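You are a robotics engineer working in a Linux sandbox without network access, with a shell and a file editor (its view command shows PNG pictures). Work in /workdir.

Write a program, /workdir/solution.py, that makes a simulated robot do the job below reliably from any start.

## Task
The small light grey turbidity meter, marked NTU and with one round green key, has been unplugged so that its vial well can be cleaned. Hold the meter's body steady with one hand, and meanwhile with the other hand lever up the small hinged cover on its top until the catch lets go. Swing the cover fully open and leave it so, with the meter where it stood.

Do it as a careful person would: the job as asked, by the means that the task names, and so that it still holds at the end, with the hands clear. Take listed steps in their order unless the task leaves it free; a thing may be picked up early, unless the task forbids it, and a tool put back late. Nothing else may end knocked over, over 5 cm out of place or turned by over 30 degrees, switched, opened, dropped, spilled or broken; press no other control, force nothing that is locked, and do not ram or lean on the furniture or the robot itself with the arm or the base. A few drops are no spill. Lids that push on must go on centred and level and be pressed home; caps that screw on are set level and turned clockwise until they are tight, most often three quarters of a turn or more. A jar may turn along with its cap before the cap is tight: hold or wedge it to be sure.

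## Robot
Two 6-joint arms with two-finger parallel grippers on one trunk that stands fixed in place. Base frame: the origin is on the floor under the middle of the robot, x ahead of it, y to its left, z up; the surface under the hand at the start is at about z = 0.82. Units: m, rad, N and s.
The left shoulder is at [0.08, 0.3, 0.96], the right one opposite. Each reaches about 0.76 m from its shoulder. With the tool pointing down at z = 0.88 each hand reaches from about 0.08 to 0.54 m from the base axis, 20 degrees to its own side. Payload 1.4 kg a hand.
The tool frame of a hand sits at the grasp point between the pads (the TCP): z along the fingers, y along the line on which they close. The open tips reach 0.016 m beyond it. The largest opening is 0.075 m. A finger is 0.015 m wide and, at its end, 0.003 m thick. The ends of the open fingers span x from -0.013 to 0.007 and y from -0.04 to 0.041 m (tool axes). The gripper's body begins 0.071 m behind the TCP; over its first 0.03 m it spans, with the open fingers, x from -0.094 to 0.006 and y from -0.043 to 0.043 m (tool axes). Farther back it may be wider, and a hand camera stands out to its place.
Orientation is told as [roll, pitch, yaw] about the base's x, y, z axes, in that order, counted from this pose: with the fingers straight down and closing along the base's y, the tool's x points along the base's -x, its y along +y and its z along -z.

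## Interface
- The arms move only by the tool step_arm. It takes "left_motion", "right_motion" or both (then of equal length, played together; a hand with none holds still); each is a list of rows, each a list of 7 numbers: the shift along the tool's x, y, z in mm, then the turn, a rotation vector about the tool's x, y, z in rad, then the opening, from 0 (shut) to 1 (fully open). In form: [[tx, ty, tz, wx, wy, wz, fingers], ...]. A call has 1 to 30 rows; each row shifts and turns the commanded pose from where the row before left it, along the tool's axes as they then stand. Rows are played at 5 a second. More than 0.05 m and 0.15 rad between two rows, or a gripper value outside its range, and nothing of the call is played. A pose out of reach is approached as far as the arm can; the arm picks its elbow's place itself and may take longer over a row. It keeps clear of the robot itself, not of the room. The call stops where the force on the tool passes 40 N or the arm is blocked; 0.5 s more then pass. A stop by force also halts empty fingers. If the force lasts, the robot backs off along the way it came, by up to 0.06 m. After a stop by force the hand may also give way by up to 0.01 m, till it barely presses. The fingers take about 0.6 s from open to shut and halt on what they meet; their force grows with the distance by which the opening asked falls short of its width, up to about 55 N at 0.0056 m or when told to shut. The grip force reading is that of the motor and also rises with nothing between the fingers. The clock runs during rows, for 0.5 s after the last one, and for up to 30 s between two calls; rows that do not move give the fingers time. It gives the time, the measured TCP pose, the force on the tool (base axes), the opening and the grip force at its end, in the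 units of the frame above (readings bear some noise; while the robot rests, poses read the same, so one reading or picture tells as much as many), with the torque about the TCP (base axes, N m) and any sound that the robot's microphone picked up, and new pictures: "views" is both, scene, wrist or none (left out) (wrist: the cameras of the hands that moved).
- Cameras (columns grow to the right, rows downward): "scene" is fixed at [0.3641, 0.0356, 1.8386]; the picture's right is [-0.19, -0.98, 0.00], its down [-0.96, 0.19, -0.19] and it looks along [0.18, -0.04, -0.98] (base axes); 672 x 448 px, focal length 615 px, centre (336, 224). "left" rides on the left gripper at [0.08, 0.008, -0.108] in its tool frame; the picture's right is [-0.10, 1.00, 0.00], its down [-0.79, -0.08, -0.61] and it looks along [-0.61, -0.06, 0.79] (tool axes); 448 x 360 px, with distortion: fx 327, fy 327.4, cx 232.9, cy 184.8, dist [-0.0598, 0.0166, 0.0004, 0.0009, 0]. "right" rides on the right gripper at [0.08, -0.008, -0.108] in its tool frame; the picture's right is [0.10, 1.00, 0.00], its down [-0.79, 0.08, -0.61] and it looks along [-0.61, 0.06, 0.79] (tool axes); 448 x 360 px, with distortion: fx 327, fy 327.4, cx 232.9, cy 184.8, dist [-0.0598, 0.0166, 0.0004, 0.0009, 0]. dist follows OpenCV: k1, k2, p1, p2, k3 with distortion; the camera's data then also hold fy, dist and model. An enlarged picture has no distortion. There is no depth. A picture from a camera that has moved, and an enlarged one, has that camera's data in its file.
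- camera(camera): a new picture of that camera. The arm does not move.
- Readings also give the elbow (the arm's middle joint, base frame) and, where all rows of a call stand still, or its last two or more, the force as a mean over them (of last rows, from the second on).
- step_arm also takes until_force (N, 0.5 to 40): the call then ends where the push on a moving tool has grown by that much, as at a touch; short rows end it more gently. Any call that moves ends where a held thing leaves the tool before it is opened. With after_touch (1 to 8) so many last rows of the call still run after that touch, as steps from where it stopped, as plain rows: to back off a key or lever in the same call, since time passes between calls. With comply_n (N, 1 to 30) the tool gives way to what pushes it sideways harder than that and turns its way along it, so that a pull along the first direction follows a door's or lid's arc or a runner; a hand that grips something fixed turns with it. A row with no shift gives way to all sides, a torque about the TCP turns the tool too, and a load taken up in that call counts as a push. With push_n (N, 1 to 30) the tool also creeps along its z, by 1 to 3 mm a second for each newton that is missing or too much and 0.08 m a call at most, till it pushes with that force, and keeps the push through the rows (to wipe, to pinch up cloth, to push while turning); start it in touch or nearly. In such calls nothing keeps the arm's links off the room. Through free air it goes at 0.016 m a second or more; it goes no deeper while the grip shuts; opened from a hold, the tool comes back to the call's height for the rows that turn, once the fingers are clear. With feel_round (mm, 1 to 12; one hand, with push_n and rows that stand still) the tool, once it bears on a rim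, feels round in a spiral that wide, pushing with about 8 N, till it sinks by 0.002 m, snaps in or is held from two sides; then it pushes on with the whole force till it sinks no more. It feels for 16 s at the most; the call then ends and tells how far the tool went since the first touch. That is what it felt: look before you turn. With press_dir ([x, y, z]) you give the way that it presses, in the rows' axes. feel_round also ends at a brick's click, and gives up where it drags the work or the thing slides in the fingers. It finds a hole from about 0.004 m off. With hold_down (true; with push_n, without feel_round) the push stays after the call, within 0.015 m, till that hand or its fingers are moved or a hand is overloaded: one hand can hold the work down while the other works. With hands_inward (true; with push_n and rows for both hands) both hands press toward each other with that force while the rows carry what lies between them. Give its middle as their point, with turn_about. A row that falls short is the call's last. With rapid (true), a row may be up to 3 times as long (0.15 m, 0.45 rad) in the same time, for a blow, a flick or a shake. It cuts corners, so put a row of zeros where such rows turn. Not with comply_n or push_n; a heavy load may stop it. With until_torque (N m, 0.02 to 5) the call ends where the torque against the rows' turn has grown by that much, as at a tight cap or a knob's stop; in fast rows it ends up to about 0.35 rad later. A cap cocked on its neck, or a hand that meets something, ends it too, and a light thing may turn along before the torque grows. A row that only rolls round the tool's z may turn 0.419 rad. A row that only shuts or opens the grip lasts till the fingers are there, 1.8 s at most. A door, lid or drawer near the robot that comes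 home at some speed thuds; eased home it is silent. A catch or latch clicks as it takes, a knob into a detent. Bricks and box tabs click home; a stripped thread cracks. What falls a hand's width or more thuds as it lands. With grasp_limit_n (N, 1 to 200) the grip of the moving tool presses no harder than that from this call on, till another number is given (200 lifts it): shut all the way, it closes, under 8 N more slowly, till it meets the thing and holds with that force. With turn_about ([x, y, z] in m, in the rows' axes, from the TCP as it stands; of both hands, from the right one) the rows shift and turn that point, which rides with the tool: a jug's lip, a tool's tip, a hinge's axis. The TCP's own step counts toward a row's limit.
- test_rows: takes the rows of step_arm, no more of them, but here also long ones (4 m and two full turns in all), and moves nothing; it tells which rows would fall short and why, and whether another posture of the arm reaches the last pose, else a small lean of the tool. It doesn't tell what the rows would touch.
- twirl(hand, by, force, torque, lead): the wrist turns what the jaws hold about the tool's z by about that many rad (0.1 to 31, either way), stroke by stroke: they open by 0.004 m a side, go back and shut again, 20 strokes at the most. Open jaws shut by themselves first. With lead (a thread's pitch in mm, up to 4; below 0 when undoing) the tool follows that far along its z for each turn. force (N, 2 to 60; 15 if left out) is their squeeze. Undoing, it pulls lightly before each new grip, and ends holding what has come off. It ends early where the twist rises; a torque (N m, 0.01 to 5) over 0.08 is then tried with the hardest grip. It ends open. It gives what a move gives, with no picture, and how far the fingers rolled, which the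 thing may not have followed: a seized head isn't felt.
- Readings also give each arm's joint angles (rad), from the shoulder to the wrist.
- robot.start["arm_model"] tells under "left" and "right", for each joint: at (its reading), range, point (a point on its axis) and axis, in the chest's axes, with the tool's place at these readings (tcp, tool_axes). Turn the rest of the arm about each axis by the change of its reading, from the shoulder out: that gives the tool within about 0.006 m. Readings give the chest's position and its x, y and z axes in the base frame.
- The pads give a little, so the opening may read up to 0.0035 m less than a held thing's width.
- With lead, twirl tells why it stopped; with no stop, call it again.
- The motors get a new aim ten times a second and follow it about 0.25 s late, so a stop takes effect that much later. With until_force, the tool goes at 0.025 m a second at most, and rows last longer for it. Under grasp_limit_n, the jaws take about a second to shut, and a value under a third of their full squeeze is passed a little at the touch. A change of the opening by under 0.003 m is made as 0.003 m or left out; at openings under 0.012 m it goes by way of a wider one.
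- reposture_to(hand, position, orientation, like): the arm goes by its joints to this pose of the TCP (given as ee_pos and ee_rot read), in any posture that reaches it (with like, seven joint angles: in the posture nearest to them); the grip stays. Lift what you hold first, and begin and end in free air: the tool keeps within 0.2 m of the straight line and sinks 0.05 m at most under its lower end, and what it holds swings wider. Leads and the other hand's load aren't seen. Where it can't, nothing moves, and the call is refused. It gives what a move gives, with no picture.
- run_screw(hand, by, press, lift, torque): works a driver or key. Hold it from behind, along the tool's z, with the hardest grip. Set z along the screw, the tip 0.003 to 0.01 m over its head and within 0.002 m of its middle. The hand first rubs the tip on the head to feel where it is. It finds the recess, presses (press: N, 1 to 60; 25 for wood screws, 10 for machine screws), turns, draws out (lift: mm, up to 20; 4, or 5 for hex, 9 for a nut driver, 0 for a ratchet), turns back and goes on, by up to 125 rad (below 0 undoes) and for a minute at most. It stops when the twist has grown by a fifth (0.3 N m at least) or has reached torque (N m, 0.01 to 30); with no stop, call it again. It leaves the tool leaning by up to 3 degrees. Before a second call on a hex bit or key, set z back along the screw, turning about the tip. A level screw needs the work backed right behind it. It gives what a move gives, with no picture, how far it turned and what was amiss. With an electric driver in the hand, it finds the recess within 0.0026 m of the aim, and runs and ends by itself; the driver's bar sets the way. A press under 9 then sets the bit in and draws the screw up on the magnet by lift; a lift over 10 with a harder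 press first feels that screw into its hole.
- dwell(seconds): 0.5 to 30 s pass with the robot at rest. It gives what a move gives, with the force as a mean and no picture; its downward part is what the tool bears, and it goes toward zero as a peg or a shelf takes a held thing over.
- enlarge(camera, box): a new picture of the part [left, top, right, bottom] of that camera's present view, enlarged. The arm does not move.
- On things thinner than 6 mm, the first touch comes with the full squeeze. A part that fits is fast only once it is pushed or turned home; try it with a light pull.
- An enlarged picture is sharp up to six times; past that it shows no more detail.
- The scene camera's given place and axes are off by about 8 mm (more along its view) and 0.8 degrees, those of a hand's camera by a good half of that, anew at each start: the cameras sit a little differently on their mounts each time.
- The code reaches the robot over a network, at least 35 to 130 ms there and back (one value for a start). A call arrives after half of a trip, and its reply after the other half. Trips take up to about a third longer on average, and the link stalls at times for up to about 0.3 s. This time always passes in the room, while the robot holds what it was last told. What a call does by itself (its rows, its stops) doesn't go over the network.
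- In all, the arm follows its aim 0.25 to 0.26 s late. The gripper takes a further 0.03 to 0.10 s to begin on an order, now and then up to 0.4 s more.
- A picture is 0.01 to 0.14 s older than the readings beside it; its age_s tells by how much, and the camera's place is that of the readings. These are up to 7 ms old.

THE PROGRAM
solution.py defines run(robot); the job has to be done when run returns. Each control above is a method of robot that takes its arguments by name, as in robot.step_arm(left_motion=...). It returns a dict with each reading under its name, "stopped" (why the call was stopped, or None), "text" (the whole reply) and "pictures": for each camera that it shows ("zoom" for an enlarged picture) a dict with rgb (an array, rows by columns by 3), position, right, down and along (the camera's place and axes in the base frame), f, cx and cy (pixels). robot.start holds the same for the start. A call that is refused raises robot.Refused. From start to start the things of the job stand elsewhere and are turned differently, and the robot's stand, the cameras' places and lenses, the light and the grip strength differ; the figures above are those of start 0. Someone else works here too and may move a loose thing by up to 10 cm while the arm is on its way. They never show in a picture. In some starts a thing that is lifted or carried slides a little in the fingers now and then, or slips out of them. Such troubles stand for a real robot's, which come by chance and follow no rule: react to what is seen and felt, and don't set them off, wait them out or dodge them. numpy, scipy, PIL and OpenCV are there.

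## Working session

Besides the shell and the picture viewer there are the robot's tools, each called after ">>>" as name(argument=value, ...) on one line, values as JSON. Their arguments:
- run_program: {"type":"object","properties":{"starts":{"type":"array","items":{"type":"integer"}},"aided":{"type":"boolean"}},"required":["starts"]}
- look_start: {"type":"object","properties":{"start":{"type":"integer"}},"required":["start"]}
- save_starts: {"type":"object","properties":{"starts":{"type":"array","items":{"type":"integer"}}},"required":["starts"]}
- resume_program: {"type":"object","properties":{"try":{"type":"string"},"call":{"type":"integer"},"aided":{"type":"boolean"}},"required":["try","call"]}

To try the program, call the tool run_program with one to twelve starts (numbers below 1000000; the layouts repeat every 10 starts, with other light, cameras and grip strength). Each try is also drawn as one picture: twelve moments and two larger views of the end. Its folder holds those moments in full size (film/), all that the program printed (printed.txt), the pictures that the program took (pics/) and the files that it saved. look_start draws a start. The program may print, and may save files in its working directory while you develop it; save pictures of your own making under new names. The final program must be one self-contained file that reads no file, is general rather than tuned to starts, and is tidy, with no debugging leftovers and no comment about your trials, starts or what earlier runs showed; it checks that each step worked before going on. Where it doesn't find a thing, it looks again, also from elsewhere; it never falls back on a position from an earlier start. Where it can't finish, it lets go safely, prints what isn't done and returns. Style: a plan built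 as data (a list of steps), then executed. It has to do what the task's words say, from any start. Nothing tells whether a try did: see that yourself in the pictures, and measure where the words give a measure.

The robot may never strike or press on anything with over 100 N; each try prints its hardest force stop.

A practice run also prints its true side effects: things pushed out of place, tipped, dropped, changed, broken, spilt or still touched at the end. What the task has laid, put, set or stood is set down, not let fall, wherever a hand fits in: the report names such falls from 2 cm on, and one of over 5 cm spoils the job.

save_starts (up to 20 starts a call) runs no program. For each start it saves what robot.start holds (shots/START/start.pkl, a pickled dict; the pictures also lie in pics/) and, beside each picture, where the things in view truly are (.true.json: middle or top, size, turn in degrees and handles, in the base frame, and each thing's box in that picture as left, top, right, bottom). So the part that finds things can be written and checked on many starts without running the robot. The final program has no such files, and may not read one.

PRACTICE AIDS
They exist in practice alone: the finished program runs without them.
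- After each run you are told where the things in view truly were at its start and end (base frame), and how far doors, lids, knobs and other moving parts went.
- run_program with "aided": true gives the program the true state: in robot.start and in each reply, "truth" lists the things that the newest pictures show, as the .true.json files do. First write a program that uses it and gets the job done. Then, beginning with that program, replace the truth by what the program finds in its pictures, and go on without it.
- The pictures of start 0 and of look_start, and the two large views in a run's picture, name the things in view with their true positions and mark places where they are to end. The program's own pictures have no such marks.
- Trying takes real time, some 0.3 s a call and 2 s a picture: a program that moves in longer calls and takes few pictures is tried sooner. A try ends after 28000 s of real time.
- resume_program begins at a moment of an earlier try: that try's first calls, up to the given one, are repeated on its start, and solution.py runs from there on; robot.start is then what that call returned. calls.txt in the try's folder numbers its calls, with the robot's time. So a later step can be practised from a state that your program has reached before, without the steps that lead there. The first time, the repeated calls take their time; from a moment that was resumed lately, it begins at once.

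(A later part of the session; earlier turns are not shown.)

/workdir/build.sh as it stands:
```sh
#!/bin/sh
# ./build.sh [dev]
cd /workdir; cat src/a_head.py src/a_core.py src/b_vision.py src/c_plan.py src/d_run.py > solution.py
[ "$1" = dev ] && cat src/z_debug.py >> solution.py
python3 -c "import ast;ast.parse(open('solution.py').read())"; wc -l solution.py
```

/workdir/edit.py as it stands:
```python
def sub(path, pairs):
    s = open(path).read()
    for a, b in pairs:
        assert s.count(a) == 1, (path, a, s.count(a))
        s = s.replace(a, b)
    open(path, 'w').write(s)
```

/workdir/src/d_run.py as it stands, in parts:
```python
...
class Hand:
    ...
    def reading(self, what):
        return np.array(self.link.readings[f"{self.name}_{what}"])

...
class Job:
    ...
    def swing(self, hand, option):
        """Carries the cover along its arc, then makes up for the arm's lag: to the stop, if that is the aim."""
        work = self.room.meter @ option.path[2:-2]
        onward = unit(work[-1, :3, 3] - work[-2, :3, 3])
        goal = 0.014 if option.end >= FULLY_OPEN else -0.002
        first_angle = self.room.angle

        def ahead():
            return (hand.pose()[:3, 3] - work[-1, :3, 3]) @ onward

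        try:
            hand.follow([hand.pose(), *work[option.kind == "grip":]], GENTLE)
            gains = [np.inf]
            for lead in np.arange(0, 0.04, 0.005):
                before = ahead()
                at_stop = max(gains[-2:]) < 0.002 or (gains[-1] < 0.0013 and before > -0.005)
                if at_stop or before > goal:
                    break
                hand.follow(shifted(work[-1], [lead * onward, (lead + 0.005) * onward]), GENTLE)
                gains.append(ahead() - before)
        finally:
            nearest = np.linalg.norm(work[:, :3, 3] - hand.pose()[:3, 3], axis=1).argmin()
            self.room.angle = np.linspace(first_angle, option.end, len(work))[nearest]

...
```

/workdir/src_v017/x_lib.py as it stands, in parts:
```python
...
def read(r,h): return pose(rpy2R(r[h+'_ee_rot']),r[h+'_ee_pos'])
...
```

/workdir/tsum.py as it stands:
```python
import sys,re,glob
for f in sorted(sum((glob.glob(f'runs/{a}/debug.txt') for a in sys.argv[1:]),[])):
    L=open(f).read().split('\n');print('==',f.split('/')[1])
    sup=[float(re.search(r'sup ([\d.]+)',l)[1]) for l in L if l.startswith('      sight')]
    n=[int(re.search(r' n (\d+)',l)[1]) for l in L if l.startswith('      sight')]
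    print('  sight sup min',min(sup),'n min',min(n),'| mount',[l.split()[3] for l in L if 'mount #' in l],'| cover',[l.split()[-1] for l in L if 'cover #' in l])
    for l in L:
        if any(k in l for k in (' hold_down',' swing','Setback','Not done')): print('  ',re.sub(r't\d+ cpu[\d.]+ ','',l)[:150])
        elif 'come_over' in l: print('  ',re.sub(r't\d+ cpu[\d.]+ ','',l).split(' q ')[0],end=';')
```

```bash
cd /workdir && for r in 022_start38 022_start58 022_start39 022_start68 015_start36 015_start32; do echo == $r; grep -B14 " swing " runs/$r/debug.txt | cut -c1-170 | grep -E "follow|swing|pinch" ; done
```

```text
== 022_start38
        follow #46 right want [1.9 0.3 0.4] miss [2.9 0.4 4.9] 1.0deg F [-0.6 -0.7  2.1]
        follow #47 right want [-2.9 -0.4 -4.9] miss [-1.3  0.6 -2.7] 0.2deg F [1.2 1.1 2. ]
        follow #48 right want [ 1.3 -0.6  2.7] miss [-0.8 -2.4 -1.2] 1.0deg F [-5.4 -5.8 -0.9]
 50 t96 cpu0.0 pinch right w 0.0086 F [-1.4 -0.9  0.1] holdF [2.7 1.8 8.8] angle 0
        follow #51 right want [-63.9 -93.3  -1.4] miss [ 2.7  3.  13.2] 3.2deg F [ 5.5  3.5 -0.7]
        follow #52 right want [ -4.9  -6.2 -16.3] miss [ 3.3  4.  14.4] 3.5deg F [ 4.1  3.7 -1.3]
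        follow #53 right want [ -5.5  -7.3 -17.5] miss [ 3.2  4.  14.7] 3.6deg F [ 4.6  3.5 -0.6]
        follow #54 right want [ -5.3  -7.2 -17.9] miss [ 3.   3.9 14.9] 3.6deg F [ 3.9  4.3 -0.7]
        follow #55 right want [ -5.2  -7.1 -18. ] miss [ 3.5  4.5 15.2] 3.8deg F [ 4.8  3.3 -0.3]
        follow #56 right want [ -5.7  -7.8 -18.3] miss [ 4.5  6.4 17.3] 3.9deg F [ 9.5  7.3 -0.6]
        follow #57 right want [ -6.7  -9.6 -20.5] miss [ 5.   8.5 20.2] 4.4deg F [10.4  9.  -1.4]
        follow #58 right want [ -7.1 -11.7 -23.3] miss [ 5.7 10.7 23.2] 5.1deg F [11.3 10.3 -0.9]
 58 t112 cpu0.0 swing right w 0.0083 F [11.3 10.3 -0.9] holdF [1.7 2.  9.2] angle 90
== 022_start58
        follow #46 right want [ 2.1 -0.4  2.4] miss [-0.6 -0.   4.4] 0.3deg F [-4.3 -2.6 -1.3]
        follow #47 right want [ 0.6  0.  -4.4] miss [0.3 0.9 0. ] 0.4deg F [-0.7 -0.4  0.3]
 49 t94 cpu0.0 pinch right w 0.0089 F [0.8 1.7 2.1] holdF [2.1 2.  8.5] angle 0
        follow #50 right want [-65.5 -93.8   1. ] miss [2.6 1.8 9.1] 2.2deg F [ 6.2  4.2 -0.5]
        follow #51 right want [ -4.9  -5.  -12.3] miss [2.4 1.4 9.6] 2.4deg F [ 5.5  4.4 -1.6]
        follow #52 right want [ -4.6  -4.6 -12.7] miss [2.6 1.4 9.4] 2.4deg F [ 5.2  4.7 -1.8]
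        follow #53 right want [ -4.8  -4.6 -12.5] miss [ 3.4  2.  10.1] 2.4deg F [ 5.8  5.1 -1.1]
        follow #54 right want [ -5.6  -5.2 -13.3] miss [ 4.5  4.4 12.4] 2.6deg F [ 8.2  8.8 -0.3]
        follow #55 right want [ -6.7  -7.6 -15.5] miss [ 5.   6.5 15.6] 3.3deg F [ 9.   8.7 -0.9]
 55 t106 cpu0.0 swing right w 0.0085 F [ 9.   8.7 -0.9] holdF [2.6 2.6 9.6] angle 90
== 022_start39
        follow #41 left want [ 6.6 -5.8 -4.8] miss [ 1.9 -0.5  2.6] 0.6deg F [-3.9  3.3  1.1]
        follow #42 left want [-1.9  0.5 -2.6] miss [-0.7 -1.  -0.8] 0.3deg F [ 1.1 -0.2  1.8]
        follow #44 left want [-0.5 -2.2 -0.2] miss [ 0.5  1.4 -2.7] 0.1deg F [-3.5  2.3  0.8]
        follow #45 left want [-0.5 -1.4  2.7] miss [-1.5 -0.2 -3. ] 0.4deg F [-4.8  3.5 -1.3]
        follow #46 left want [1.5 0.2 3. ] miss [2.2 0.2 4.8] 0.4deg F [-6.8  3.  -0.1]
        follow #47 left want [-2.2 -0.2 -4.8] miss [-1.  -1.2 -3.2] 0.3deg F [ 6.1 -3.3 -0.4]
 49 t93 cpu0.0 pinch left w 0.0085 F [ 0.1  0.5 -0.1] holdF [-0.7  0.   8.5] angle 0
        follow #50 left want [ 31.7 -24.9  22.5] miss [-5.   0.6  2. ] 1.9deg F [1.6 0.6 2.2]
        follow #51 left want [ 8.7 -3.9 -1. ] miss [-3.9  0.3  1.6] 1.6deg F [-7.9  4.1 -0.5]
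 51 t98 cpu0.0 swing left w 0.0085 F [-7.9  4.1 -0.5] holdF [-0.8  2.   8.5] angle 35
        follow #89 right want [  3.    0.9 -10.6] miss [-1.1 -1.3 -5.1] 0.9deg F [-5.  -2.9 -0.3]
        follow #90 right want [1.1 1.3 5.1] miss [2.6 2.7 5.3] 1.2deg F [ 3.   0.1 -1.8]
        follow #91 right want [-2.6 -2.7 -5.3] miss [-1.5 -2.5 -3.7] 0.8deg F [ 1.   0.5 -1.7]
        follow #92 right want [1.5 2.5 3.7] miss [0.9 1.6 3.7] 0.6deg F [ 1.  -0.1 -0.3]
        follow #94 right want [-2.8 -3.3 -2.6] miss [-1.2 -0.5 -2. ] 0.2deg F [10.1  6.6  0. ]
        follow #95 right want [ 56.6 -48.6  32.3] miss [ 1.1  2.8 10.7] 1.4deg F [-6.3 -2.2  0.2]
        follow #96 right want [  2.6  -6.1 -10.1] miss [ 1.1  2.7 10.6] 1.5deg F [-7.1 -1.5 -0.2]
        follow #97 right want [ 2.6 -6.  -9.9] miss [1.2 1.6 7.7] 1.1deg F [-5.  -1.2  0.1]
        follow #98 right want [ 2.5 -4.9 -7.1] miss [-1.4  4.9  6.9] 1.0deg F [-13.3  -3.5  -0.5]
 98 t190 cpu0.0 swing right w 0.0 F [-13.3  -3.5  -0.5] holdF [-2.7  0.9  9. ] angle 90
== 022_start68
        follow #45 right want [ 7.   3.6 -4.2] miss [-0.3  1.   0.8] 0.4deg F [-8.3 -6.4 -2.5]
        follow #47 right want [ 2.1 -3.1 -1.5] miss [ 0.7 -0.1  1.5] 0.5deg F [-1.4 -1.3 -0.1]
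 49 t97 cpu0.0 pinch right w 0.0087 F [-2.7 -2.4 -0.7] holdF [-0.2  1.9 11.4] angle 0
        follow #50 right want [-64.9 -94.6  -1. ] miss [ 2.9  3.6 11.8] 2.3deg F [ 5.2  4.8 -1.1]
        follow #51 right want [ -5.1  -6.8 -14.9] miss [ 2.5  3.7 12.1] 2.3deg F [ 4.5  3.8 -0.6]
        follow #52 right want [ -4.6  -7.  -15.2] miss [ 2.5  3.6 12. ] 2.3deg F [ 4.7  4.4 -0.9]
        follow #53 right want [ -4.7  -6.8 -15.2] miss [ 2.8  3.5 12.4] 2.3deg F [ 4.3  3.9 -0.4]
        follow #54 right want [ -5.   -6.7 -15.5] miss [ 3.6  5.  13.8] 2.5deg F [ 7.6  7.  -0.6]
        follow #55 right want [ -5.7  -8.3 -16.9] miss [ 4.7  7.6 16.7] 3.2deg F [ 9.9  8.7 -1.4]
 55 t109 cpu0.0 swing right w 0.0087 F [ 9.9  8.7 -1.4] holdF [ 0.2  0.7 10.7] angle 90
== 015_start36
        follow #43 left want [-3.  -0.2 -1.4] miss [-4.4  1.4 -2.1] 0.9deg F [ 1.2 -0.4  0.2]
        follow #44 left want [ 4.4 -1.4  2.1] miss [ 1.9 -0.7  2.2] 0.5deg F [-5.6  2.7 -2.2]
        follow #46 left want [-1.7 -0.6 -1.9] miss [-0.3  1.4 -3.9] 0.6deg F [-5.4  2.1 -2.5]
        follow #47 left want [ 0.3 -1.4  3.9] miss [-0.8 -0.6  3. ] 0.2deg F [-1.5  0.8 -1.3]
        follow #48 left want [ 0.8  0.6 -3. ] miss [1.1 0.1 0.3] 0.4deg F [-3.8  1.7 -1. ]
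 50 t99 cpu0.0 pinch left w 0.009 F [ 1.9 -0.7  1.6] holdF [-5.8 -1.2 11.6] angle 0
        follow #51 left want [40.5 -5.5 24.5] miss [-8.2  2.7 -3.5] 2.0deg F [-2.4  0.7  2.3]
        follow #52 left want [13.  -3.2  4.5] miss [-8.8  2.7 -3.2] 1.9deg F [-7.9  2.5 -1.1]
        follow #53 left want [13.7 -3.2  4.3] miss [-9.6  2.4 -2.5] 2.1deg F [-1.4 -0.6  0.8]
 53 t104 cpu0.0 swing left w 0.0086 F [-1.4 -0.6  0.8] holdF [-5.2  0.1 10.3] angle 35
        follow #90 left want [ 6.2  1.9 -9.4] miss [-0.1  0.   0.4] 0.2deg F [-4.1  1.1 -0.1]
        follow #91 left want [ 5.8  1.2 -9.6] miss [ 0.6 -0.6 -0.2] 0.3deg F [-7.6  2.8 -1.3]
        follow #92 left want [ 5.2  1.8 -8.9] miss [-0.4 -0.6  0.6] 0.2deg F [-3.8  1.  -0.4]
        follow #93 left want [ 6.2  1.8 -9.8] miss [ 0.9  0.7 -0.9] 0.2deg F [-5.2  0.2 -0.1]
        follow #94 left want [ 4.9  0.6 -8.3] miss [2.6 0.9 1. ] 0.5deg F [-5.8  1.3 -0.2]
        follow #96 left want [75.4 -7.5 32.8] miss [-4.7 -1.4 -0.6] 0.7deg F [-7.   2.3 -2.5]
        follow #97 left want [9.6 1.  1.2] miss [-4.5 -1.7 -0.5] 0.8deg F [-9.3  1.8 -1.6]
        follow #98 left want [9.4 1.2 1.2] miss [-9.5 -1.1 -0.8] 1.9deg F [-9.5  2.3 -0.9]
        follow #99 left want [14.5  0.6  1.4] miss [-14.3  -0.4  -1. ] 2.9deg F [-10.8   3.1  -0.4]
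 99 t188 cpu0.0 swing left w 0.0 F [-10.8   3.1  -0.4] holdF [-1.8  0.6 11.1] angle 90
== 015_start32
        follow #38 right want [ 1.2  6.1 -7.1] miss [-0.1  1.   0.1] 0.2deg F [-3.4 -3.  -2. ]
        follow #39 right want [ 2.7  5.4 -7.4] miss [-2.3 -0.4 -0.2] 0.5deg F [-3.6 -3.9 -0.5]
        follow #40 right want [2.3 0.4 0.2] miss [ 1.3 -0.4  0.7] 0.4deg F [-2.4 -0.9 -0.6]
 43 t78 cpu0.0 pinch right w 0.0084 F [-1.3 -1.2  0.5] holdF [-2.8  0.2 11.8] angle 0
        follow #44 right want [41.2 -6.9 21.1] miss [-19.    3.6  -5.3] 5.2deg F [-4.   2.1  1.9]
        follow #45 right want [23.9 -4.   6.3] miss [-21.7   4.1  -5.4] 5.4deg F [-10.5  -3.   -0.7]
        follow #46 right want [26.5 -4.5  6.5] miss [-21.1   4.1  -3.9] 5.2deg F [-9.2 -2.3 -0.8]
        follow #47 right want [26.  -4.5  5. ] miss [-20.6   4.2  -3.1] 4.9deg F [-9.8 -2.  -0.1]
        follow #48 right want [25.5 -4.6  4.2] miss [-19.5   4.2  -2.3] 4.7deg F [-8.8 -2.5 -1. ]
 48 t85 cpu0.0 swing right w 0.0087 F [-8.8 -2.5 -1. ] holdF [-3.3  0.6 11.2] angle 35
        follow #84 left want [  5.    0.9 -10.3] miss [ 2.3 -1.8  6.3] 1.2deg F [-0.1  0.   1.2]
        follow #85 left want [  2.7   2.7 -16.5] miss [-2.3  1.  -6.7] 0.9deg F [-0.8 -0.5  1.3]
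        follow #86 left want [ 7.3 -0.2 -3.6] miss [-0.2  1.1  0.5] 0.3deg F [-3.6  1.6 -0.7]
        follow #87 left want [  5.3  -0.2 -10.7] miss [-0.1 -1.8  2.8] 0.6deg F [-3.9  0.5  0.3]
        follow #88 left want [  5.1   2.7 -13.1] miss [-0.1  1.7 -2.5] 0.4deg F [-4.   1.7 -0.4]
        follow #89 left want [ 5.1 -0.8 -7.8] miss [ 0.4 -0.1  0.2] 0.3deg F [-4.4  1.1 -0.7]
        follow #91 left want [77.2 -4.  34.7] miss [-1.  -1.1  0.9] 0.6deg F [-6.2  2.7 -0.9]
        follow #92 left want [ 5.9  0.7 -0.2] miss [-4.1 -1.4  0.3] 1.0deg F [-8.5  3.4 -0.1]
        follow #93 left want [9.  1.  0.4] miss [-8.7 -0.6  0.3] 1.9deg F [-8.   3.7 -0.9]
 93 t166 cpu0.0 swing left w 0.0 F [-8.   3.7 -0.9] holdF [-3.8  1.1  9.6] angle 90
```

```bash
cd /workdir && cat > /tmp/e.py <<'EOF'
import sys; sys.path.insert(0,'/workdir')
from edit import sub
sub('/workdir/src/d_run.py', [("""            gains = [np.inf]
            for lead in np.arange(0, 0.04, 0.005):
                before = ahead()
                at_stop = max(gains[-2:]) < 0.002 or (gains[-1] < 0.0013 and before > -0.005)
                if at_stop or before > goal:
                    break
""","""            gains, drags = [np.inf], []
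            for lead in np.arange(0, 0.04, 0.005):
                before = ahead()
                drags.append(-hand.reading("force") @ onward)
                held_back = gains[-1] < (0.0035 if drags[-1] > min(drags) + 4 else 0.0013)
                at_stop = max(gains[-2:]) < 0.002 or (held_back and before > -0.005)
                if at_stop or before > goal:
                    break
""")])
EOF
python /tmp/e.py && ./build.sh dev
```

```text
1476 solution.py
```

>>> run_program(starts=[78,88,64,69,61,63])

```text
start 78: the program ran to its end; ended at 135 s after 69 calls; force stops 0; side effects: none; picture: runs/023_start78/film.png
truly, at the start (base frame, m): turbidity meter middle [0.618, 0.143, 0.862], turned 146.0 degrees; turbidity meter lid middle [0.586, 0.096, 0.933], turned to -0.0 degrees (shut 0.0, open 90.0); cuvette middle [0.38, 0.294, 0.849], turned -89.0 degrees; cuvette middle [0.38, 0.32, 0.849], turned -113.0 degrees; extraction flask middle [0.36, -0.26, 0.873], turned -90.0 degrees; cuvette middle [0.38, 0.347, 0.849], turned -113.0 degrees; cuvette rack middle [0.38, 0.32, 0.831], turned -90.0 degrees; cuvette middle [0.38, 0.373, 0.849], turned -84.0 degrees; bottle-top dispenser middle [0.586, -0.16, 0.97], turned -90.0 degrees; turbidity meter read key middle [0.637, 0.242, 0.874], slid to -0.0 (shut 0.0, open 0.002); turbidity meter power key middle [0.703, 0.198, 0.874], slid to -0.0 (shut 0.0, open 0.002); spectrophotometer power key middle [0.647, 0.5, 0.97], slid to -0.0 (shut 0.0, open 0.002); bottle-top dispenser plunger middle [0.62, -0.16, 1.165], slid to -0.0 (shut 0.0, open 0.035); bench centrifuge middle [0.656, -0.5, 0.93], turned -90.0 degrees; turbidity meter cord middle [0.685, 0.023, 0.832]
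truly, at the end (base frame, m): turbidity meter middle [0.618, 0.143, 0.862], turned 146.0 degrees; turbidity meter lid middle [0.55, 0.043, 0.949], turned to 90.0 degrees (shut 0.0, open 90.0); cuvette middle [0.38, 0.294, 0.849], turned -89.0 degrees; cuvette middle [0.38, 0.32, 0.849], turned -113.0 degrees; cuvette middle [0.38, 0.347, 0.849], turned -113.0 degrees; extraction flask middle [0.36, -0.26, 0.873], turned -90.0 degrees; cuvette middle [0.38, 0.373, 0.849], turned -84.0 degrees; cuvette rack middle [0.38, 0.32, 0.831], turned -90.0 degrees; bottle-top dispenser volume dial middle [0.62, -0.198, 1.063], turned to 90.0 degrees (shut 0.0, open 180.0); bottle-top dispenser middle [0.586, -0.16, 0.97], turned -90.0 degrees; turbidity meter read key middle [0.637, 0.242, 0.874], slid to -0.0 (shut 0.0, open 0.002); bottle-top dispenser plunger middle [0.62, -0.16, 1.165], slid to -0.0 (shut 0.0, open 0.035); spectrophotometer power key middle [0.647, 0.5, 0.97], slid to -0.0 (shut 0.0, open 0.002); turbidity meter power key middle [0.703, 0.197, 0.874], slid to -0.0 (shut 0.0, open 0.002); bench centrifuge middle [0.656, -0.5, 0.93], turned -90.0 degrees
truly, parts that move: turbidity meter lid turns from 0 (shut) to 90 (open) degrees: -0 at the start, -0 to 90 on the way, 90 at the end; turbidity meter read key slides from 0 (shut) to 2 (open) mm: -0 at the start, -0 to -0 on the way, -0 at the end; turbidity meter power key slides from 0 (shut) to 2 (open) mm: -0 at the start, -0 to -0 on the way, -0 at the end; spectrophotometer power key slides from 0 (shut) to 2 (open) mm: -0 at the start, -0 to -0 on the way, -0 at the end; bottle-top dispenser plunger slides from 0 (shut) to 35 (open) mm: -0 at the start, -0 to -0 on the way, -0 at the end; spectrophotometer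 wavelength dial turns from 0 (shut) to 270 (open) degrees: 0 at the start, 0 to 0 on the way, 0 at the end; bottle-top dispenser volume dial turns from 0 (shut) to 180 (open) degrees: 90 at the start, 90 to 90 on the way, 90 at the end
The cover is fully open and the hands are clear.

start 88: the program ran to its end; ended at 124 s after 65 calls; force stops 0; side effects: none; picture: runs/023_start88/film.png
truly, at the start (base frame, m): turbidity meter middle [0.618, 0.143, 0.862], turned 146.0 degrees; turbidity meter lid middle [0.586, 0.096, 0.933], turned to -0.0 degrees (shut 0.0, open 90.0); cuvette middle [0.38, 0.294, 0.849], turned -89.0 degrees; cuvette middle [0.38, 0.32, 0.849], turned -113.0 degrees; extraction flask middle [0.36, -0.26, 0.873], turned -90.0 degrees; cuvette middle [0.38, 0.347, 0.849], turned -113.0 degrees; cuvette rack middle [0.38, 0.32, 0.831], turned -90.0 degrees; cuvette middle [0.38, 0.373, 0.849], turned -84.0 degrees; bottle-top dispenser middle [0.586, -0.16, 0.97], turned -90.0 degrees; turbidity meter read key middle [0.637, 0.242, 0.874], slid to -0.0 (shut 0.0, open 0.002); spectrophotometer wavelength dial middle [0.568, 0.525, 0.953], turned to 0.0 degrees (shut 0.0, open 270.0); bottle-top dispenser volume dial middle [0.62, -0.198, 1.063], turned to 90.0 degrees (shut 0.0, open 180.0); turbidity meter power key middle [0.703, 0.198, 0.874], slid to -0.0 (shut 0.0, open 0.002); spectrophotometer power key middle [0.647, 0.5, 0.97], slid to -0.0 (shut 0.0, open 0.002); bottle-top dispenser plunger middle [0.62, -0.16, 1.165], slid to -0.0 (shut 0.0, open 0.035); bench centrifuge middle [0.656, -0.5, 0.93], turned -90.0 degrees
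truly, at the end (base frame, m): turbidity meter middle [0.617, 0.142, 0.862], turned 146.0 degrees; turbidity meter lid middle [0.549, 0.042, 0.949], turned to 90.0 degrees (shut 0.0, open 90.0); cuvette middle [0.38, 0.294, 0.849], turned -89.0 degrees; cuvette middle [0.38, 0.32, 0.849], turned -113.0 degrees; cuvette middle [0.38, 0.347, 0.849], turned -113.0 degrees; extraction flask middle [0.36, -0.26, 0.873], turned -90.0 degrees; cuvette middle [0.38, 0.373, 0.849], turned -84.0 degrees; cuvette rack middle [0.38, 0.32, 0.831], turned -90.0 degrees; bottle-top dispenser volume dial middle [0.62, -0.198, 1.063], turned to 90.0 degrees (shut 0.0, open 180.0); bottle-top dispenser middle [0.586, -0.16, 0.97], turned -90.0 degrees; spectrophotometer wavelength dial middle [0.568, 0.525, 0.953], turned to 0.0 degrees (shut 0.0, open 270.0); bottle-top dispenser plunger middle [0.62, -0.16, 1.165], slid to -0.0 (shut 0.0, open 0.035); turbidity meter read key middle [0.637, 0.241, 0.874], slid to -0.0 (shut 0.0, open 0.002); spectrophotometer power key middle [0.647, 0.5, 0.97], slid to -0.0 (shut 0.0, open 0.002); turbidity meter power key middle [0.703, 0.196, 0.874], slid to -0.0 (shut 0.0, open 0.002); bench centrifuge middle [0.656, -0.5, 0.93], turned -90.0 degrees
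truly, parts that move: turbidity meter lid turns from 0 (shut) to 90 (open) degrees: -0 at the start, -0 to 90 on the way, 90 at the end; turbidity meter read key slides from 0 (shut) to 2 (open) mm: -0 at the start, -0 to -0 on the way, -0 at the end; spectrophotometer wavelength dial turns from 0 (shut) to 270 (open) degrees: 0 at the start, 0 to 0 on the way, 0 at the end; bottle-top dispenser volume dial turns from 0 (shut) to 180 (open) degrees: 90 at the start, 90 to 90 on the way, 90 at the end; turbidity meter power key slides from 0 (shut) to 2 (open) mm: -0 at the start, -0 to -0 on the way, -0 at the end; spectrophotometer power key slides from 0 (shut) to 2 (open) mm: -0 at the start, -0 to -0 on the way, -0 at the end; bottle-top dispenser plunger slides from 0 (shut) to 35 (open) mm: -0 at the start, -0 to -0 on the way, -0 at the end
The cover is fully open and the hands are clear.

start 64: the program ran to its end; ended at 135 s after 67 calls; force stops 0; side effects: none; picture: runs/023_start64/film.png
truly, at the start (base frame, m): turbidity meter middle [0.535, 0.152, 0.862], turned 147.0 degrees; turbidity meter lid middle [0.504, 0.104, 0.933], turned to -0.0 degrees (shut 0.0, open 90.0); cuvette middle [0.33, 0.294, 0.849], turned -89.0 degrees; cuvette middle [0.33, 0.32, 0.849], turned -113.0 degrees; cuvette rack middle [0.33, 0.32, 0.831], turned -90.0 degrees; extraction flask middle [0.31, -0.26, 0.873], turned -90.0 degrees; turbidity meter read key middle [0.552, 0.252, 0.874], slid to -0.0 (shut 0.0, open 0.002); bottle-top dispenser middle [0.536, -0.16, 0.97], turned -90.0 degrees; centrifuge cupboard left drawer middle [0.441, -0.3, 0.67], slid to 0.0 (shut 0.0, open 0.39); turbidity meter power key middle [0.619,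 0.208, 0.874], slid to -0.0 (shut 0.0, open 0.002); bottle-top dispenser volume dial middle [0.57, -0.198, 1.063], turned to 90.0 degrees (shut 0.0, open 180.0); spectrophotometer wavelength dial middle [0.518, 0.525, 0.953], turned to 0.0 degrees (shut 0.0, open 270.0); spectrophotometer power key middle [0.597, 0.5, 0.97], slid to -0.0 (shut 0.0, open 0.002); photometry cupboard left drawer middle [0.441, 0.5, 0.67], slid to 0.0 (shut 0.0, open 0.39); photometry cupboard right drawer middle [0.441, 0.1, 0.67], slid to 0.0 (shut 0.0, open 0.39); turbidity meter cord middle [0.562, 0.039, 0.835]
truly, at the end (base frame, m): turbidity meter middle [0.535, 0.152, 0.862], turned 147.0 degrees; turbidity meter lid middle [0.469, 0.051, 0.949], turned to 90.0 degrees (shut 0.0, open 90.0); cuvette middle [0.33, 0.294, 0.849], turned -89.0 degrees; extraction flask middle [0.31, -0.26, 0.873], turned -90.0 degrees; cuvette rack middle [0.33, 0.32, 0.831], turned -90.0 degrees; bottle-top dispenser volume dial middle [0.57, -0.198, 1.063], turned to 90.0 degrees (shut 0.0, open 180.0); turbidity meter read key middle [0.552, 0.251, 0.874], slid to -0.0 (shut 0.0, open 0.002); bottle-top dispenser middle [0.536, -0.16, 0.97], turned -90.0 degrees; bottle-top dispenser plunger middle [0.57, -0.16, 1.165], slid to -0.0 (shut 0.0, open 0.035); spectrophotometer wavelength dial middle [0.518, 0.525, 0.953], turned to 0.0 degrees (shut 0.0, open 270.0); spectrophotometer power key middle [0.597, 0.5, 0.97], slid to -0.0 (shut 0.0, open 0.002); turbidity meter power key middle [0.619, 0.208, 0.874], slid to -0.0 (shut 0.0, open 0.002); centrifuge cupboard left drawer middle [0.441, -0.3, 0.67], slid to 0.0 (shut 0.0, open 0.39); turbidity meter cord middle [0.562, 0.039, 0.835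]; bench centrifuge middle [0.606, -0.5, 0.93], turned -90.0 degrees; photometry cupboard left drawer middle [0.441, 0.5, 0.67], slid to 0.0 (shut 0.0, open 0.39)
truly, parts that move: turbidity meter lid turns from 0 (shut) to 90 (open) degrees: -0 at the start, -0 to 90 on the way, 90 at the end; turbidity meter read key slides from 0 (shut) to 2 (open) mm: -0 at the start, -0 to -0 on the way, -0 at the end; centrifuge cupboard left drawer slides from 0 (shut) to 390 (open) mm: 0 at the start, 0 to 0 on the way, 0 at the end; turbidity meter power key slides from 0 (shut) to 2 (open) mm: -0 at the start, -0 to -0 on the way, -0 at the end; bottle-top dispenser volume dial turns from 0 (shut) to 180 (open) degrees: 90 at the start, 90 to 90 on the way, 90 at the end; spectrophotometer wavelength dial turns from 0 (shut) to 270 (open) degrees: 0 at the start, 0 to 0 on the way, 0 at the end; spectrophotometer power key slides from 0 (shut) to 2 (open) mm: -0 at the start, -0 to -0 on the way, -0 at the end; photometry cupboard left drawer slides from 0 (shut) to 390 (open) mm: 0 at the start, 0 to 0 on the way, 0 at the end
The cover is fully open and the hands are clear.

start 69: the program ran to its end; ended at 211 s after 108 calls; force stops 0; side effects: none; picture: runs/023_start69/film.png
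truly, at the start (base frame, m): turbidity meter middle [0.613, 0.035, 0.862], turned -131.0 degrees; turbidity meter lid middle [0.656, -0.002, 0.933], turned to -0.0 degrees (shut 0.0, open 90.0); cuvette middle [0.38, 0.297, 0.849], turned -113.0 degrees; cuvette middle [0.38, 0.323, 0.849], turned -84.0 degrees; extraction flask middle [0.36, -0.31, 0.873], turned -90.0 degrees; cuvette middle [0.38, 0.27, 0.849], turned -113.0 degrees; cuvette rack middle [0.38, 0.27, 0.831], turned -90.0 degrees; cuvette middle [0.38, 0.244, 0.849], turned -89.0 degrees; bottle-top dispenser middle [0.586, -0.21, 0.97], turned -90.0 degrees; turbidity meter power key middle [0.57, 0.127, 0.874], slid to -0.0 (shut 0.0, open 0.002); spectrophotometer wavelength dial middle [0.568, 0.475, 0.953], turned to 0.0 degrees (shut 0.0, open 270.0); turbidity meter read key middle [0.517, 0.067, 0.874], slid to -0.0 (shut 0.0, open 0.002); bottle-top dispenser volume dial middle [0.62, -0.248, 1.063], turned to 90.0 degrees (shut 0.0, open 180.0); spectrophotometer power key middle [0.647, 0.45, 0.97], slid to -0.0 (shut 0.0, open 0.002); spectrophotometer read key middle [0.572, 0.56, 0.944], slid to -0.0 (shut 0.0, open 0.002); spectrophotometer zero key middle [0.572, 0.6, 0.944], slid to -0.0 (shut 0.0, open 0.002)
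truly, at the end (base frame, m): turbidity meter middle [0.613, 0.035, 0.862], turned -131.0 degrees; turbidity meter lid middle [0.704, -0.045, 0.949], turned to 90.0 degrees (shut 0.0, open 90.0); cuvette middle [0.38, 0.297, 0.849], turned -113.0 degrees; cuvette middle [0.38, 0.323, 0.849], turned -84.0 degrees; cuvette middle [0.38, 0.27, 0.849], turned -113.0 degrees; cuvette middle [0.38, 0.244, 0.849], turned -89.0 degrees; cuvette rack middle [0.38, 0.27, 0.831], turned -90.0 degrees; bottle-top dispenser volume dial middle [0.62, -0.248, 1.063], turned to 90.0 degrees (shut 0.0, open 180.0); spectrophotometer wavelength dial middle [0.568, 0.475, 0.953], turned to 0.0 degrees (shut 0.0, open 270.0); bottle-top dispenser middle [0.586, -0.21, 0.97], turned -90.0 degrees; turbidity meter power key middle [0.57, 0.127, 0.874], slid to -0.0 (shut 0.0, open 0.002); turbidity meter read key middle [0.517, 0.067, 0.874], slid to -0.0 (shut 0.0, open 0.002); bottle-top dispenser plunger middle [0.62, -0.21, 1.165], slid to -0.0 (shut 0.0, open 0.035); spectrophotometer power key middle [0.647, 0.45, 0.97], slid to -0.0 (shut 0.0, open 0.002); spectrophotometer read key middle [0.572, 0.56, 0.944], slid to -0.0 (shut 0.0, open 0.002); spectrophotometer zero key middle [0.572, 0.6, 0.944], slid to -0.0 (shut 0.0, open 0.002)
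truly, parts that move: turbidity meter lid turns from 0 (shut) to 90 (open) degrees: -0 at the start, -0 to 90 on the way, 90 at the end; turbidity meter power key slides from 0 (shut) to 2 (open) mm: -0 at the start, -0 to -0 on the way, -0 at the end; spectrophotometer wavelength dial turns from 0 (shut) to 270 (open) degrees: 0 at the start, 0 to 0 on the way, 0 at the end; turbidity meter read key slides from 0 (shut) to 2 (open) mm: -0 at the start, -0 to -0 on the way, -0 at the end; bottle-top dispenser volume dial turns from 0 (shut) to 180 (open) degrees: 90 at the start, 90 to 90 on the way, 90 at the end; spectrophotometer power key slides from 0 (shut) to 2 (open) mm: -0 at the start, -0 to -0 on the way, -0 at the end; spectrophotometer read key slides from 0 (shut) to 2 (open) mm: -0 at the start, -0 to -0 on the way, -0 at the end; spectrophotometer zero key slides from 0 (shut) to 2 (open) mm: -0 at the start, -0 to -0 on the way, -0 at the end
The cover is fully open and the hands are clear.

start 61: the program ran to its end; ended at 207 s after 107 calls; force stops 0; side effects: none; picture: runs/023_start61/film.png
truly, at the start (base frame, m): turbidity meter middle [0.536, -0.005, 0.862], turned -87.0 degrees; turbidity meter lid middle [0.593, -0.003, 0.933], turned to -0.0 degrees (shut 0.0, open 90.0); cuvette middle [0.33, 0.273, 0.849], turned -84.0 degrees; cuvette middle [0.33, 0.247, 0.849], turned -113.0 degrees; cuvette middle [0.33, 0.22, 0.849], turned -113.0 degrees; cuvette rack middle [0.33, 0.22, 0.831], turned -90.0 degrees; cuvette middle [0.33, 0.194, 0.849], turned -89.0 degrees; bottle-top dispenser middle [0.536, -0.26, 0.97], turned -90.0 degrees; turbidity meter read key middle [0.445, -0.05, 0.874], slid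 to -0.0 (shut 0.0, open 0.002); turbidity meter power key middle [0.441, 0.03, 0.874], slid to -0.0 (shut 0.0, open 0.002); bottle-top dispenser plunger middle [0.57, -0.26, 1.165], slid to -0.0 (shut 0.0, open 0.035); bench centrifuge middle [0.606, -0.6, 0.93], turned -90.0 degrees; spectrophotometer middle [0.635, 0.58, 0.905], turned -90.0 degrees; turbidity meter cord middle [0.718, -0.096, 0.835]
truly, at the end (base frame, m): turbidity meter middle [0.536, -0.005, 0.862], turned -87.0 degrees; turbidity meter lid middle [0.657, 0.0, 0.949], turned to 90.0 degrees (shut 0.0, open 90.0); cuvette middle [0.33, 0.273, 0.849], turned -84.0 degrees; cuvette middle [0.33, 0.247, 0.849], turned -113.0 degrees; cuvette middle [0.33, 0.22, 0.849], turned -113.0 degrees; cuvette middle [0.33, 0.194, 0.849], turned -89.0 degrees; cuvette rack middle [0.33, 0.22, 0.831], turned -90.0 degrees; bottle-top dispenser middle [0.536, -0.26, 0.97], turned -90.0 degrees; bottle-top dispenser plunger middle [0.57, -0.26, 1.165], slid to -0.0 (shut 0.0, open 0.035); turbidity meter read key middle [0.445, -0.049, 0.874], slid to -0.0 (shut 0.0, open 0.002); turbidity meter power key middle [0.442, 0.03, 0.874], slid to -0.0 (shut 0.0, open 0.002); bench centrifuge middle [0.606, -0.6, 0.93], turned -90.0 degrees; spectrophotometer middle [0.635, 0.58, 0.905], turned -90.0 degrees; bench centrifuge lid middle [0.649, -0.6, 1.054], turned to -0.0 degrees (shut 0.0, open 88.0)
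truly, parts that move: turbidity meter lid turns from 0 (shut) to 90 (open) degrees: -0 at the start, -0 to 90 on the way, 90 at the end; turbidity meter read key slides from 0 (shut) to 2 (open) mm: -0 at the start, -0 to -0 on the way, -0 at the end; turbidity meter power key slides from 0 (shut) to 2 (open) mm: -0 at the start, -0 to -0 on the way, -0 at the end; bottle-top dispenser plunger slides from 0 (shut) to 35 (open) mm: -0 at the start, -0 to -0 on the way, -0 at the end; spectrophotometer wavelength dial turns from 0 (shut) to 270 (open) degrees: 0 at the start, 0 to 0 on the way, 0 at the end; spectrophotometer power key slides from 0 (shut) to 2 (open) mm: -0 at the start, -0 to -0 on the way, -0 at the end; spectrophotometer read key slides from 0 (shut) to 2 (open) mm: -0 at the start, -0 to -0 on the way, -0 at the end; bottle-top dispenser volume dial turns from 0 (shut) to 180 (open) degrees: 90 at the start, 90 to 90 on the way, 90 at the end
The cover is fully open and the hands are clear.

start 63: the program ran to its end; ended at 131 s after 68 calls; force stops 0; side effects: none; picture: runs/023_start63/film.png
truly, at the start (base frame, m): turbidity meter middle [0.503, 0.051, 0.862], turned 23.0 degrees; turbidity meter lid middle [0.481, 0.103, 0.933], turned to -0.0 degrees (shut 0.0, open 90.0); cuvette middle [0.33, 0.297, 0.849], turned -113.0 degrees; cuvette middle [0.33, 0.323, 0.849], turned -84.0 degrees; cuvette middle [0.33, 0.27, 0.849], turned -113.0 degrees; cuvette rack middle [0.33, 0.27, 0.831], turned -90.0 degrees; cuvette middle [0.33, 0.244, 0.849], turned -89.0 degrees; turbidity meter plug middle [0.5, 0.228, 0.85], turned 17.0 degrees; bottle-top dispenser middle [0.536, -0.21, 0.97], turned -90.0 degrees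; turbidity meter cord middle [0.522, 0.146, 0.851]; spectrophotometer wavelength dial middle [0.518, 0.475, 0.953], turned to 0.0 degrees (shut 0.0, open 270.0); turbidity meter power key middle [0.503, -0.05, 0.874], slid to -0.0 (shut 0.0, open 0.002); bench centrifuge middle [0.606, -0.55, 0.93], turned -90.0 degrees; turbidity meter read key middle [0.577, -0.018, 0.874], slid to -0.0 (shut 0.0, open 0.002); bottle-top dispenser plunger middle [0.57, -0.21, 1.165], slid to -0.0 (shut 0.0, open 0.035); spectrophotometer middle [0.635, 0.63, 0.905], turned -90.0 degrees
truly, at the end (base frame, m): turbidity meter middle [0.503, 0.051, 0.862], turned 23.0 degrees; turbidity meter lid middle [0.455, 0.162, 0.949], turned to 90.0 degrees (shut 0.0, open 90.0); cuvette middle [0.33, 0.323, 0.849], turned -84.0 degrees; cuvette middle [0.33, 0.297, 0.849], turned -113.0 degrees; cuvette middle [0.33, 0.27, 0.849], turned -113.0 degrees; cuvette middle [0.33, 0.244, 0.849], turned -89.0 degrees; cuvette rack middle [0.33, 0.27, 0.831], turned -90.0 degrees; turbidity meter plug middle [0.502, 0.227, 0.853], turned 19.0 degrees; spectrophotometer wavelength dial middle [0.518, 0.475, 0.953], turned to 0.0 degrees (shut 0.0, open 270.0); bottle-top dispenser middle [0.536, -0.21, 0.97], turned -90.0 degrees; bottle-top dispenser plunger middle [0.57, -0.21, 1.165], slid to -0.0 (shut 0.0, open 0.035); turbidity meter cord middle [0.523, 0.145, 0.851]; turbidity meter power key middle [0.503, -0.05, 0.874], slid to -0.0 (shut 0.0, open 0.002); bench centrifuge middle [0.606, -0.55, 0.93], turned -90.0 degrees; turbidity meter read key middle [0.577, -0.018, 0.874], slid to -0.0 (shut 0.0, open 0.002); bench centrifuge lid middle [0.649, -0.55, 1.054], turned to -0.0 degrees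 (shut 0.0, open 88.0)
truly, parts that move: turbidity meter lid turns from 0 (shut) to 90 (open) degrees: -0 at the start, -0 to 90 on the way, 90 at the end; spectrophotometer wavelength dial turns from 0 (shut) to 270 (open) degrees: 0 at the start, 0 to 0 on the way, 0 at the end; turbidity meter power key slides from 0 (shut) to 2 (open) mm: -0 at the start, -0 to -0 on the way, -0 at the end; turbidity meter read key slides from 0 (shut) to 2 (open) mm: -0 at the start, -0 to -0 on the way, -0 at the end; bottle-top dispenser plunger slides from 0 (shut) to 35 (open) mm: -0 at the start, -0 to -0 on the way, -0 at the end; spectrophotometer power key slides from 0 (shut) to 2 (open) mm: -0 at the start, -0 to -0 on the way, -0 at the end; bottle-top dispenser volume dial turns from 0 (shut) to 180 (open) degrees: 90 at the start, 90 to 90 on the way, 90 at the end; bench centrifuge lid turns from 0 (shut) to 88 (open) degrees: -0 at the start, -0 to -0 on the way, -0 at the end
The cover is fully open and the hands are clear.
```

```bash
cd /workdir && python tsum.py '023_*'; grep -h "Setback" runs/023_*/debug.txt; grep -n "drags" src/d_run.py
```

```text
== 023_start61
  sight sup min 0.71 n min 268 | mount ['0.75', '0.77'] | cover ['0.2', '34.4', '90.5']
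    17 come_over left hold end 0 cost 0.54;    31 hold_down left tip [-0.083 -0.096  0.051] d [0.001] F [-2.6 -1.2 16.7]
    33 come_over right grip end 35 cost 5.42;    48 swing right w 0.0088 F [-9.4 -2.4 -1.2] holdF [-2.5 -0.5 15.6] angle 35
    66 come_over left hold end 34 cost 0.33;    80 hold_down left tip [-0.082 -0.059  0.062] d [-0.001] F [-7.3 -1.  15. ]
    82 come_over right push end 90 cost 0.57;    92 swing right w 0.0 F [-11.2  -4.1  -0.6] holdF [-6.2 -0.9 13.6] angle 90
== 023_start63
  sight sup min 0.74 n min 286 | mount ['0.77', '0.75'] | cover ['0.3', '90.6']
    17 come_over right hold end 0 cost 0.37;    31 hold_down right tip [-0.077 -0.059  0.064] d [0.002] F [ 2.3 -3.9 15.7]
    33 come_over left grip end 90 cost 0.50;    51 swing left w 0.0086 F [ 1.9 -6.4  6. ] holdF [ 1.8 -5.1 14.5] angle 90
== 023_start64
  sight sup min 0.67 n min 325 | mount ['0.75', '0.76'] | cover ['0.1', '91.0']
    17 come_over left hold end 0 cost 0.09;    31 hold_down left tip [ 0.068 -0.039  0.069] d [-0.] F [-0.2  4.4 13.1]
    33 come_over right grip end 90 cost 1.71;    50 swing right w 0.0084 F [ 8.7 10.4 -2.3] holdF [ 0.8  3.1 12.4] angle 90
== 023_start69
  sight sup min 0.62 n min 185 | mount ['0.75', '0.69'] | cover ['0.1', '33.8', '90.4']
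    17 come_over right hold end 0 cost 1.89;    31 hold_down right tip [ 0.075 -0.094  0.055] d [0.004] F [-1.6  2.6  8.6]
    33 come_over left grip end 35 cost 7.02;    48 swing left w 0.0088 F [-6.6  4.2  0.4] holdF [-0.9  1.2  8.2] angle 35
    67 come_over left hold end 34 cost 1.34;    81 hold_down left tip [-0.078 -0.061  0.063] d [0.001] F [ 1.   3.6 12.7]
    82 come_over right push end 90 cost 1.09;    93 swing right w 0.0 F [-8.3 -3.1  0.2] holdF [ 0.6  2.1 10.7] angle 90
== 023_start78
  sight sup min 0.66 n min 280 | mount ['0.75', '0.77'] | cover ['0.3', '90.9']
    17 come_over left hold end 0 cost 0.83;    30 hold_down left tip [ 0.061 -0.045  0.07 ] d [0.003] F [0.6 2.7 8.1]
    32 come_over right grip end 90 cost 2.81;    52 swing right w 0.0084 F [ 8.9  7.2 -1.4] holdF [0.8 2.5 9.1] angle 90
== 023_start88
  sight sup min 0.7 n min 286 | mount ['0.74', '0.77'] | cover ['-0.3', '90.5']
    17 come_over left hold end 0 cost 0.82;    30 hold_down left tip [ 0.063 -0.042  0.069] d [0.001] F [0.3 2.8 7.9]
    32 come_over right grip end 90 cost 2.77;    48 swing right w 0.0086 F [11.3  9.  -2.5] holdF [0.1 3.2 8.1] angle 90
353:            gains, drags = [np.inf], []
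356:                drags.append(-hand.reading("force") @ onward)
357:                held_back = gains[-1] < (0.0035 if drags[-1] > min(drags) + 4 else 0.0013)
```

View /workdir/runs/023_start69/film.png

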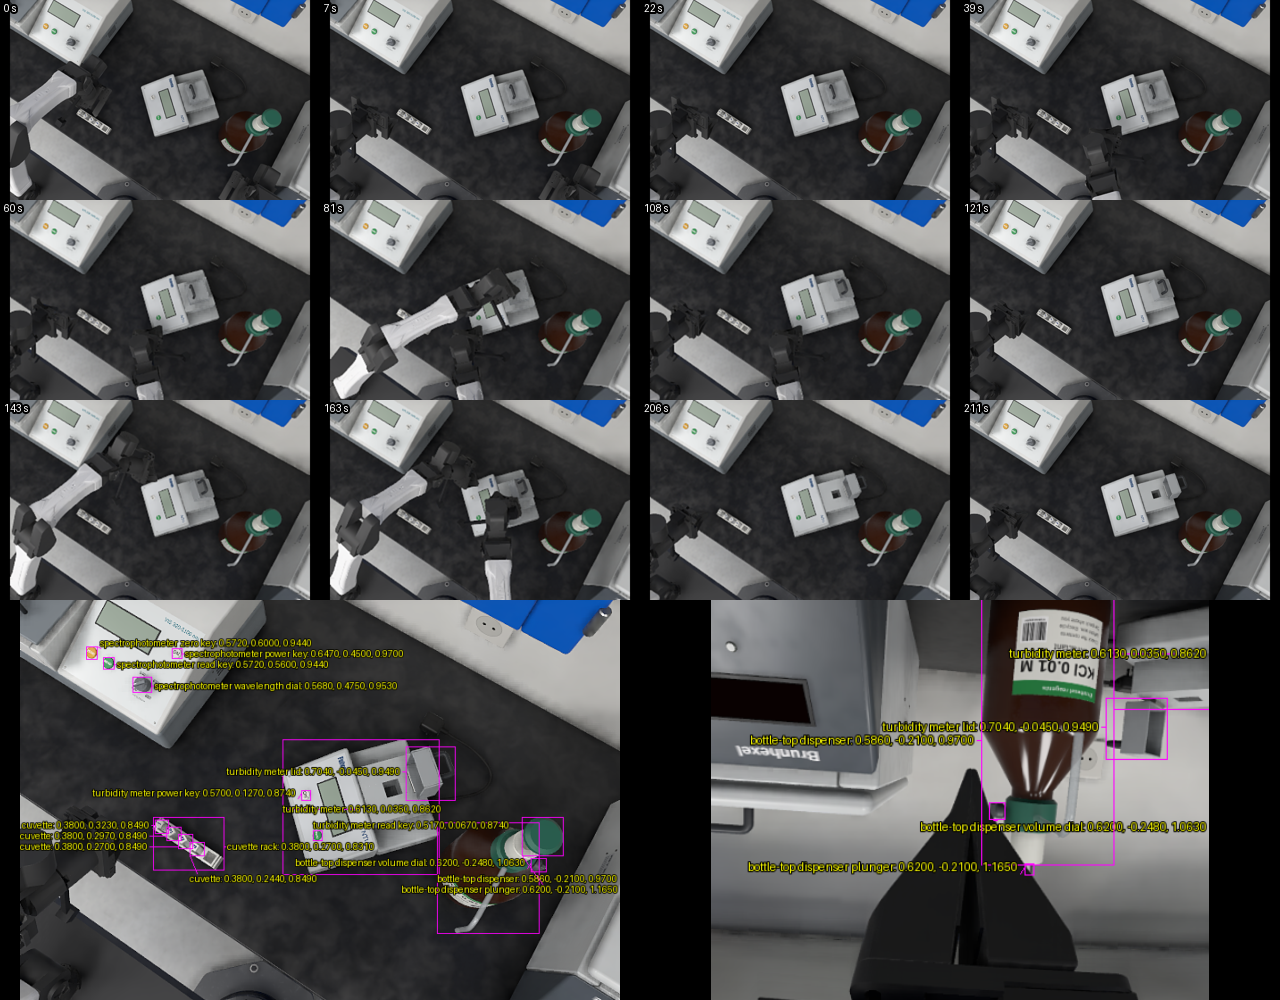

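```bash
cd /workdir && ./build.sh && cp solution.py solution_v023.py && awk 'length>120{print FILENAME": "FNR}' solution.py; grep -nE "open\(|pickle|truth|debug|import time|start [0-9]|trial|layout" solution.py; python -m pyflakes solution.py 2>/dev/null; python - <<'EOF'
import ast,re
src=open('/workdir/solution.py').read()
t=ast.parse(src)
names=set()
for n in ast.walk(t):
    if isinstance(n,(ast.FunctionDef,ast.ClassDef)): names.add(n.name)
for n in t.body:
    if isinstance(n,ast.Assign):
        for x in ast.walk(n.targets[0]):
            if isinstance(x,ast.Name): names.add(x.id)
print('unused:',[n for n in names if len(re.findall(r'\b'+n+r'\b',src))<2])
EOF
grep -n "#" solution.py | cut -c1-150; md5sum solution.py
```

```text
1391 solution.py
unused: ['run']
22:# ---------------------------------------------------------------- poses
68:# ---------------------------------------------------------------- the meter
69:# Meter frame: origin under its middle, x to the right of someone facing the keys, y to the rear.
75:BAR_WAY = unit(np.cross(BAR - PIVOT, [1.0, 0.0, 0.0]))  # which way the bar sets off as the cover opens
105:# ---------------------------------------------------------------- the arms
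107:# Spheres (x, y, z, radius) in the tool frame; a finger's y is counted from its pad.
127:STIFFNESS = np.array([80.0, 80.0, 80.0, 10.0, 10.0, 10.0])  # of the joints, N m per rad
128:MOST_LEAD = 0.07  # an aim much farther beyond the fingertips counts as a blocked arm
217:# ---------------------------------------------------------------- the meter's outline
314:# ---------------------------------------------------------------- pictures
547:# Outline of a finger as the hand camera sees it, from its outer side over the tip to the pad's far edge.
577:# ---------------------------------------------------------------- the tall dispenser bottle beside the meter
619:    level = view.camera[2, 2] > -0.4  # a level view tells little of the spout, and its tilt shows as a height
633:# ---------------------------------------------------------------- what the arms keep clear of
635:DISPENSER_PARTS = [  # capsules: from, to, radius
669:        # Tall instruments may stand outside the lane between the hands' first places.
750:# ---------------------------------------------------------------- ways to hold the body and to move the cover
756:PUSHABLE = np.radians(19)  # from here on the catch has let go and fingertips fit under the cover
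770:# A candidate path of one hand, as tool poses in the meter frame: standoff, ready, the poses at work, back,
771:# standoff. With it go the arm's spheres along it, and the cover's angle at its end.
922:# ---------------------------------------------------------------- the robot
924:BRISK, GENTLE = 0.02, 0.005  # metres a row
925:TRAIL = np.radians([0.2, 0.75, 0.4, 0.5, 0.3, 0.3])  # how far friction keeps each joint behind its aim
926:LEAST_BEND = 0.42  # of the elbow: with a straighter one the arm strays from its aim
977:        self.slack = np.zeros(6)  # on which side of its friction each joint stands, -1 to 1
1079:# ---------------------------------------------------------------- the steps
1088:        self.leeway = 0.0  # by how much a later look from above may differ from the survey
1304:# ---------------------------------------------------------------- the plans
17e45ce9cac99c12f3cb75f3ba5f7622  solution.py
```

```bash
cd /workdir && timeout 550 python tcov.py 0 0 30 2>&1 | tail -35
```

```text
0 of 30 fail; single 19 mean t 9.808028618494669
```

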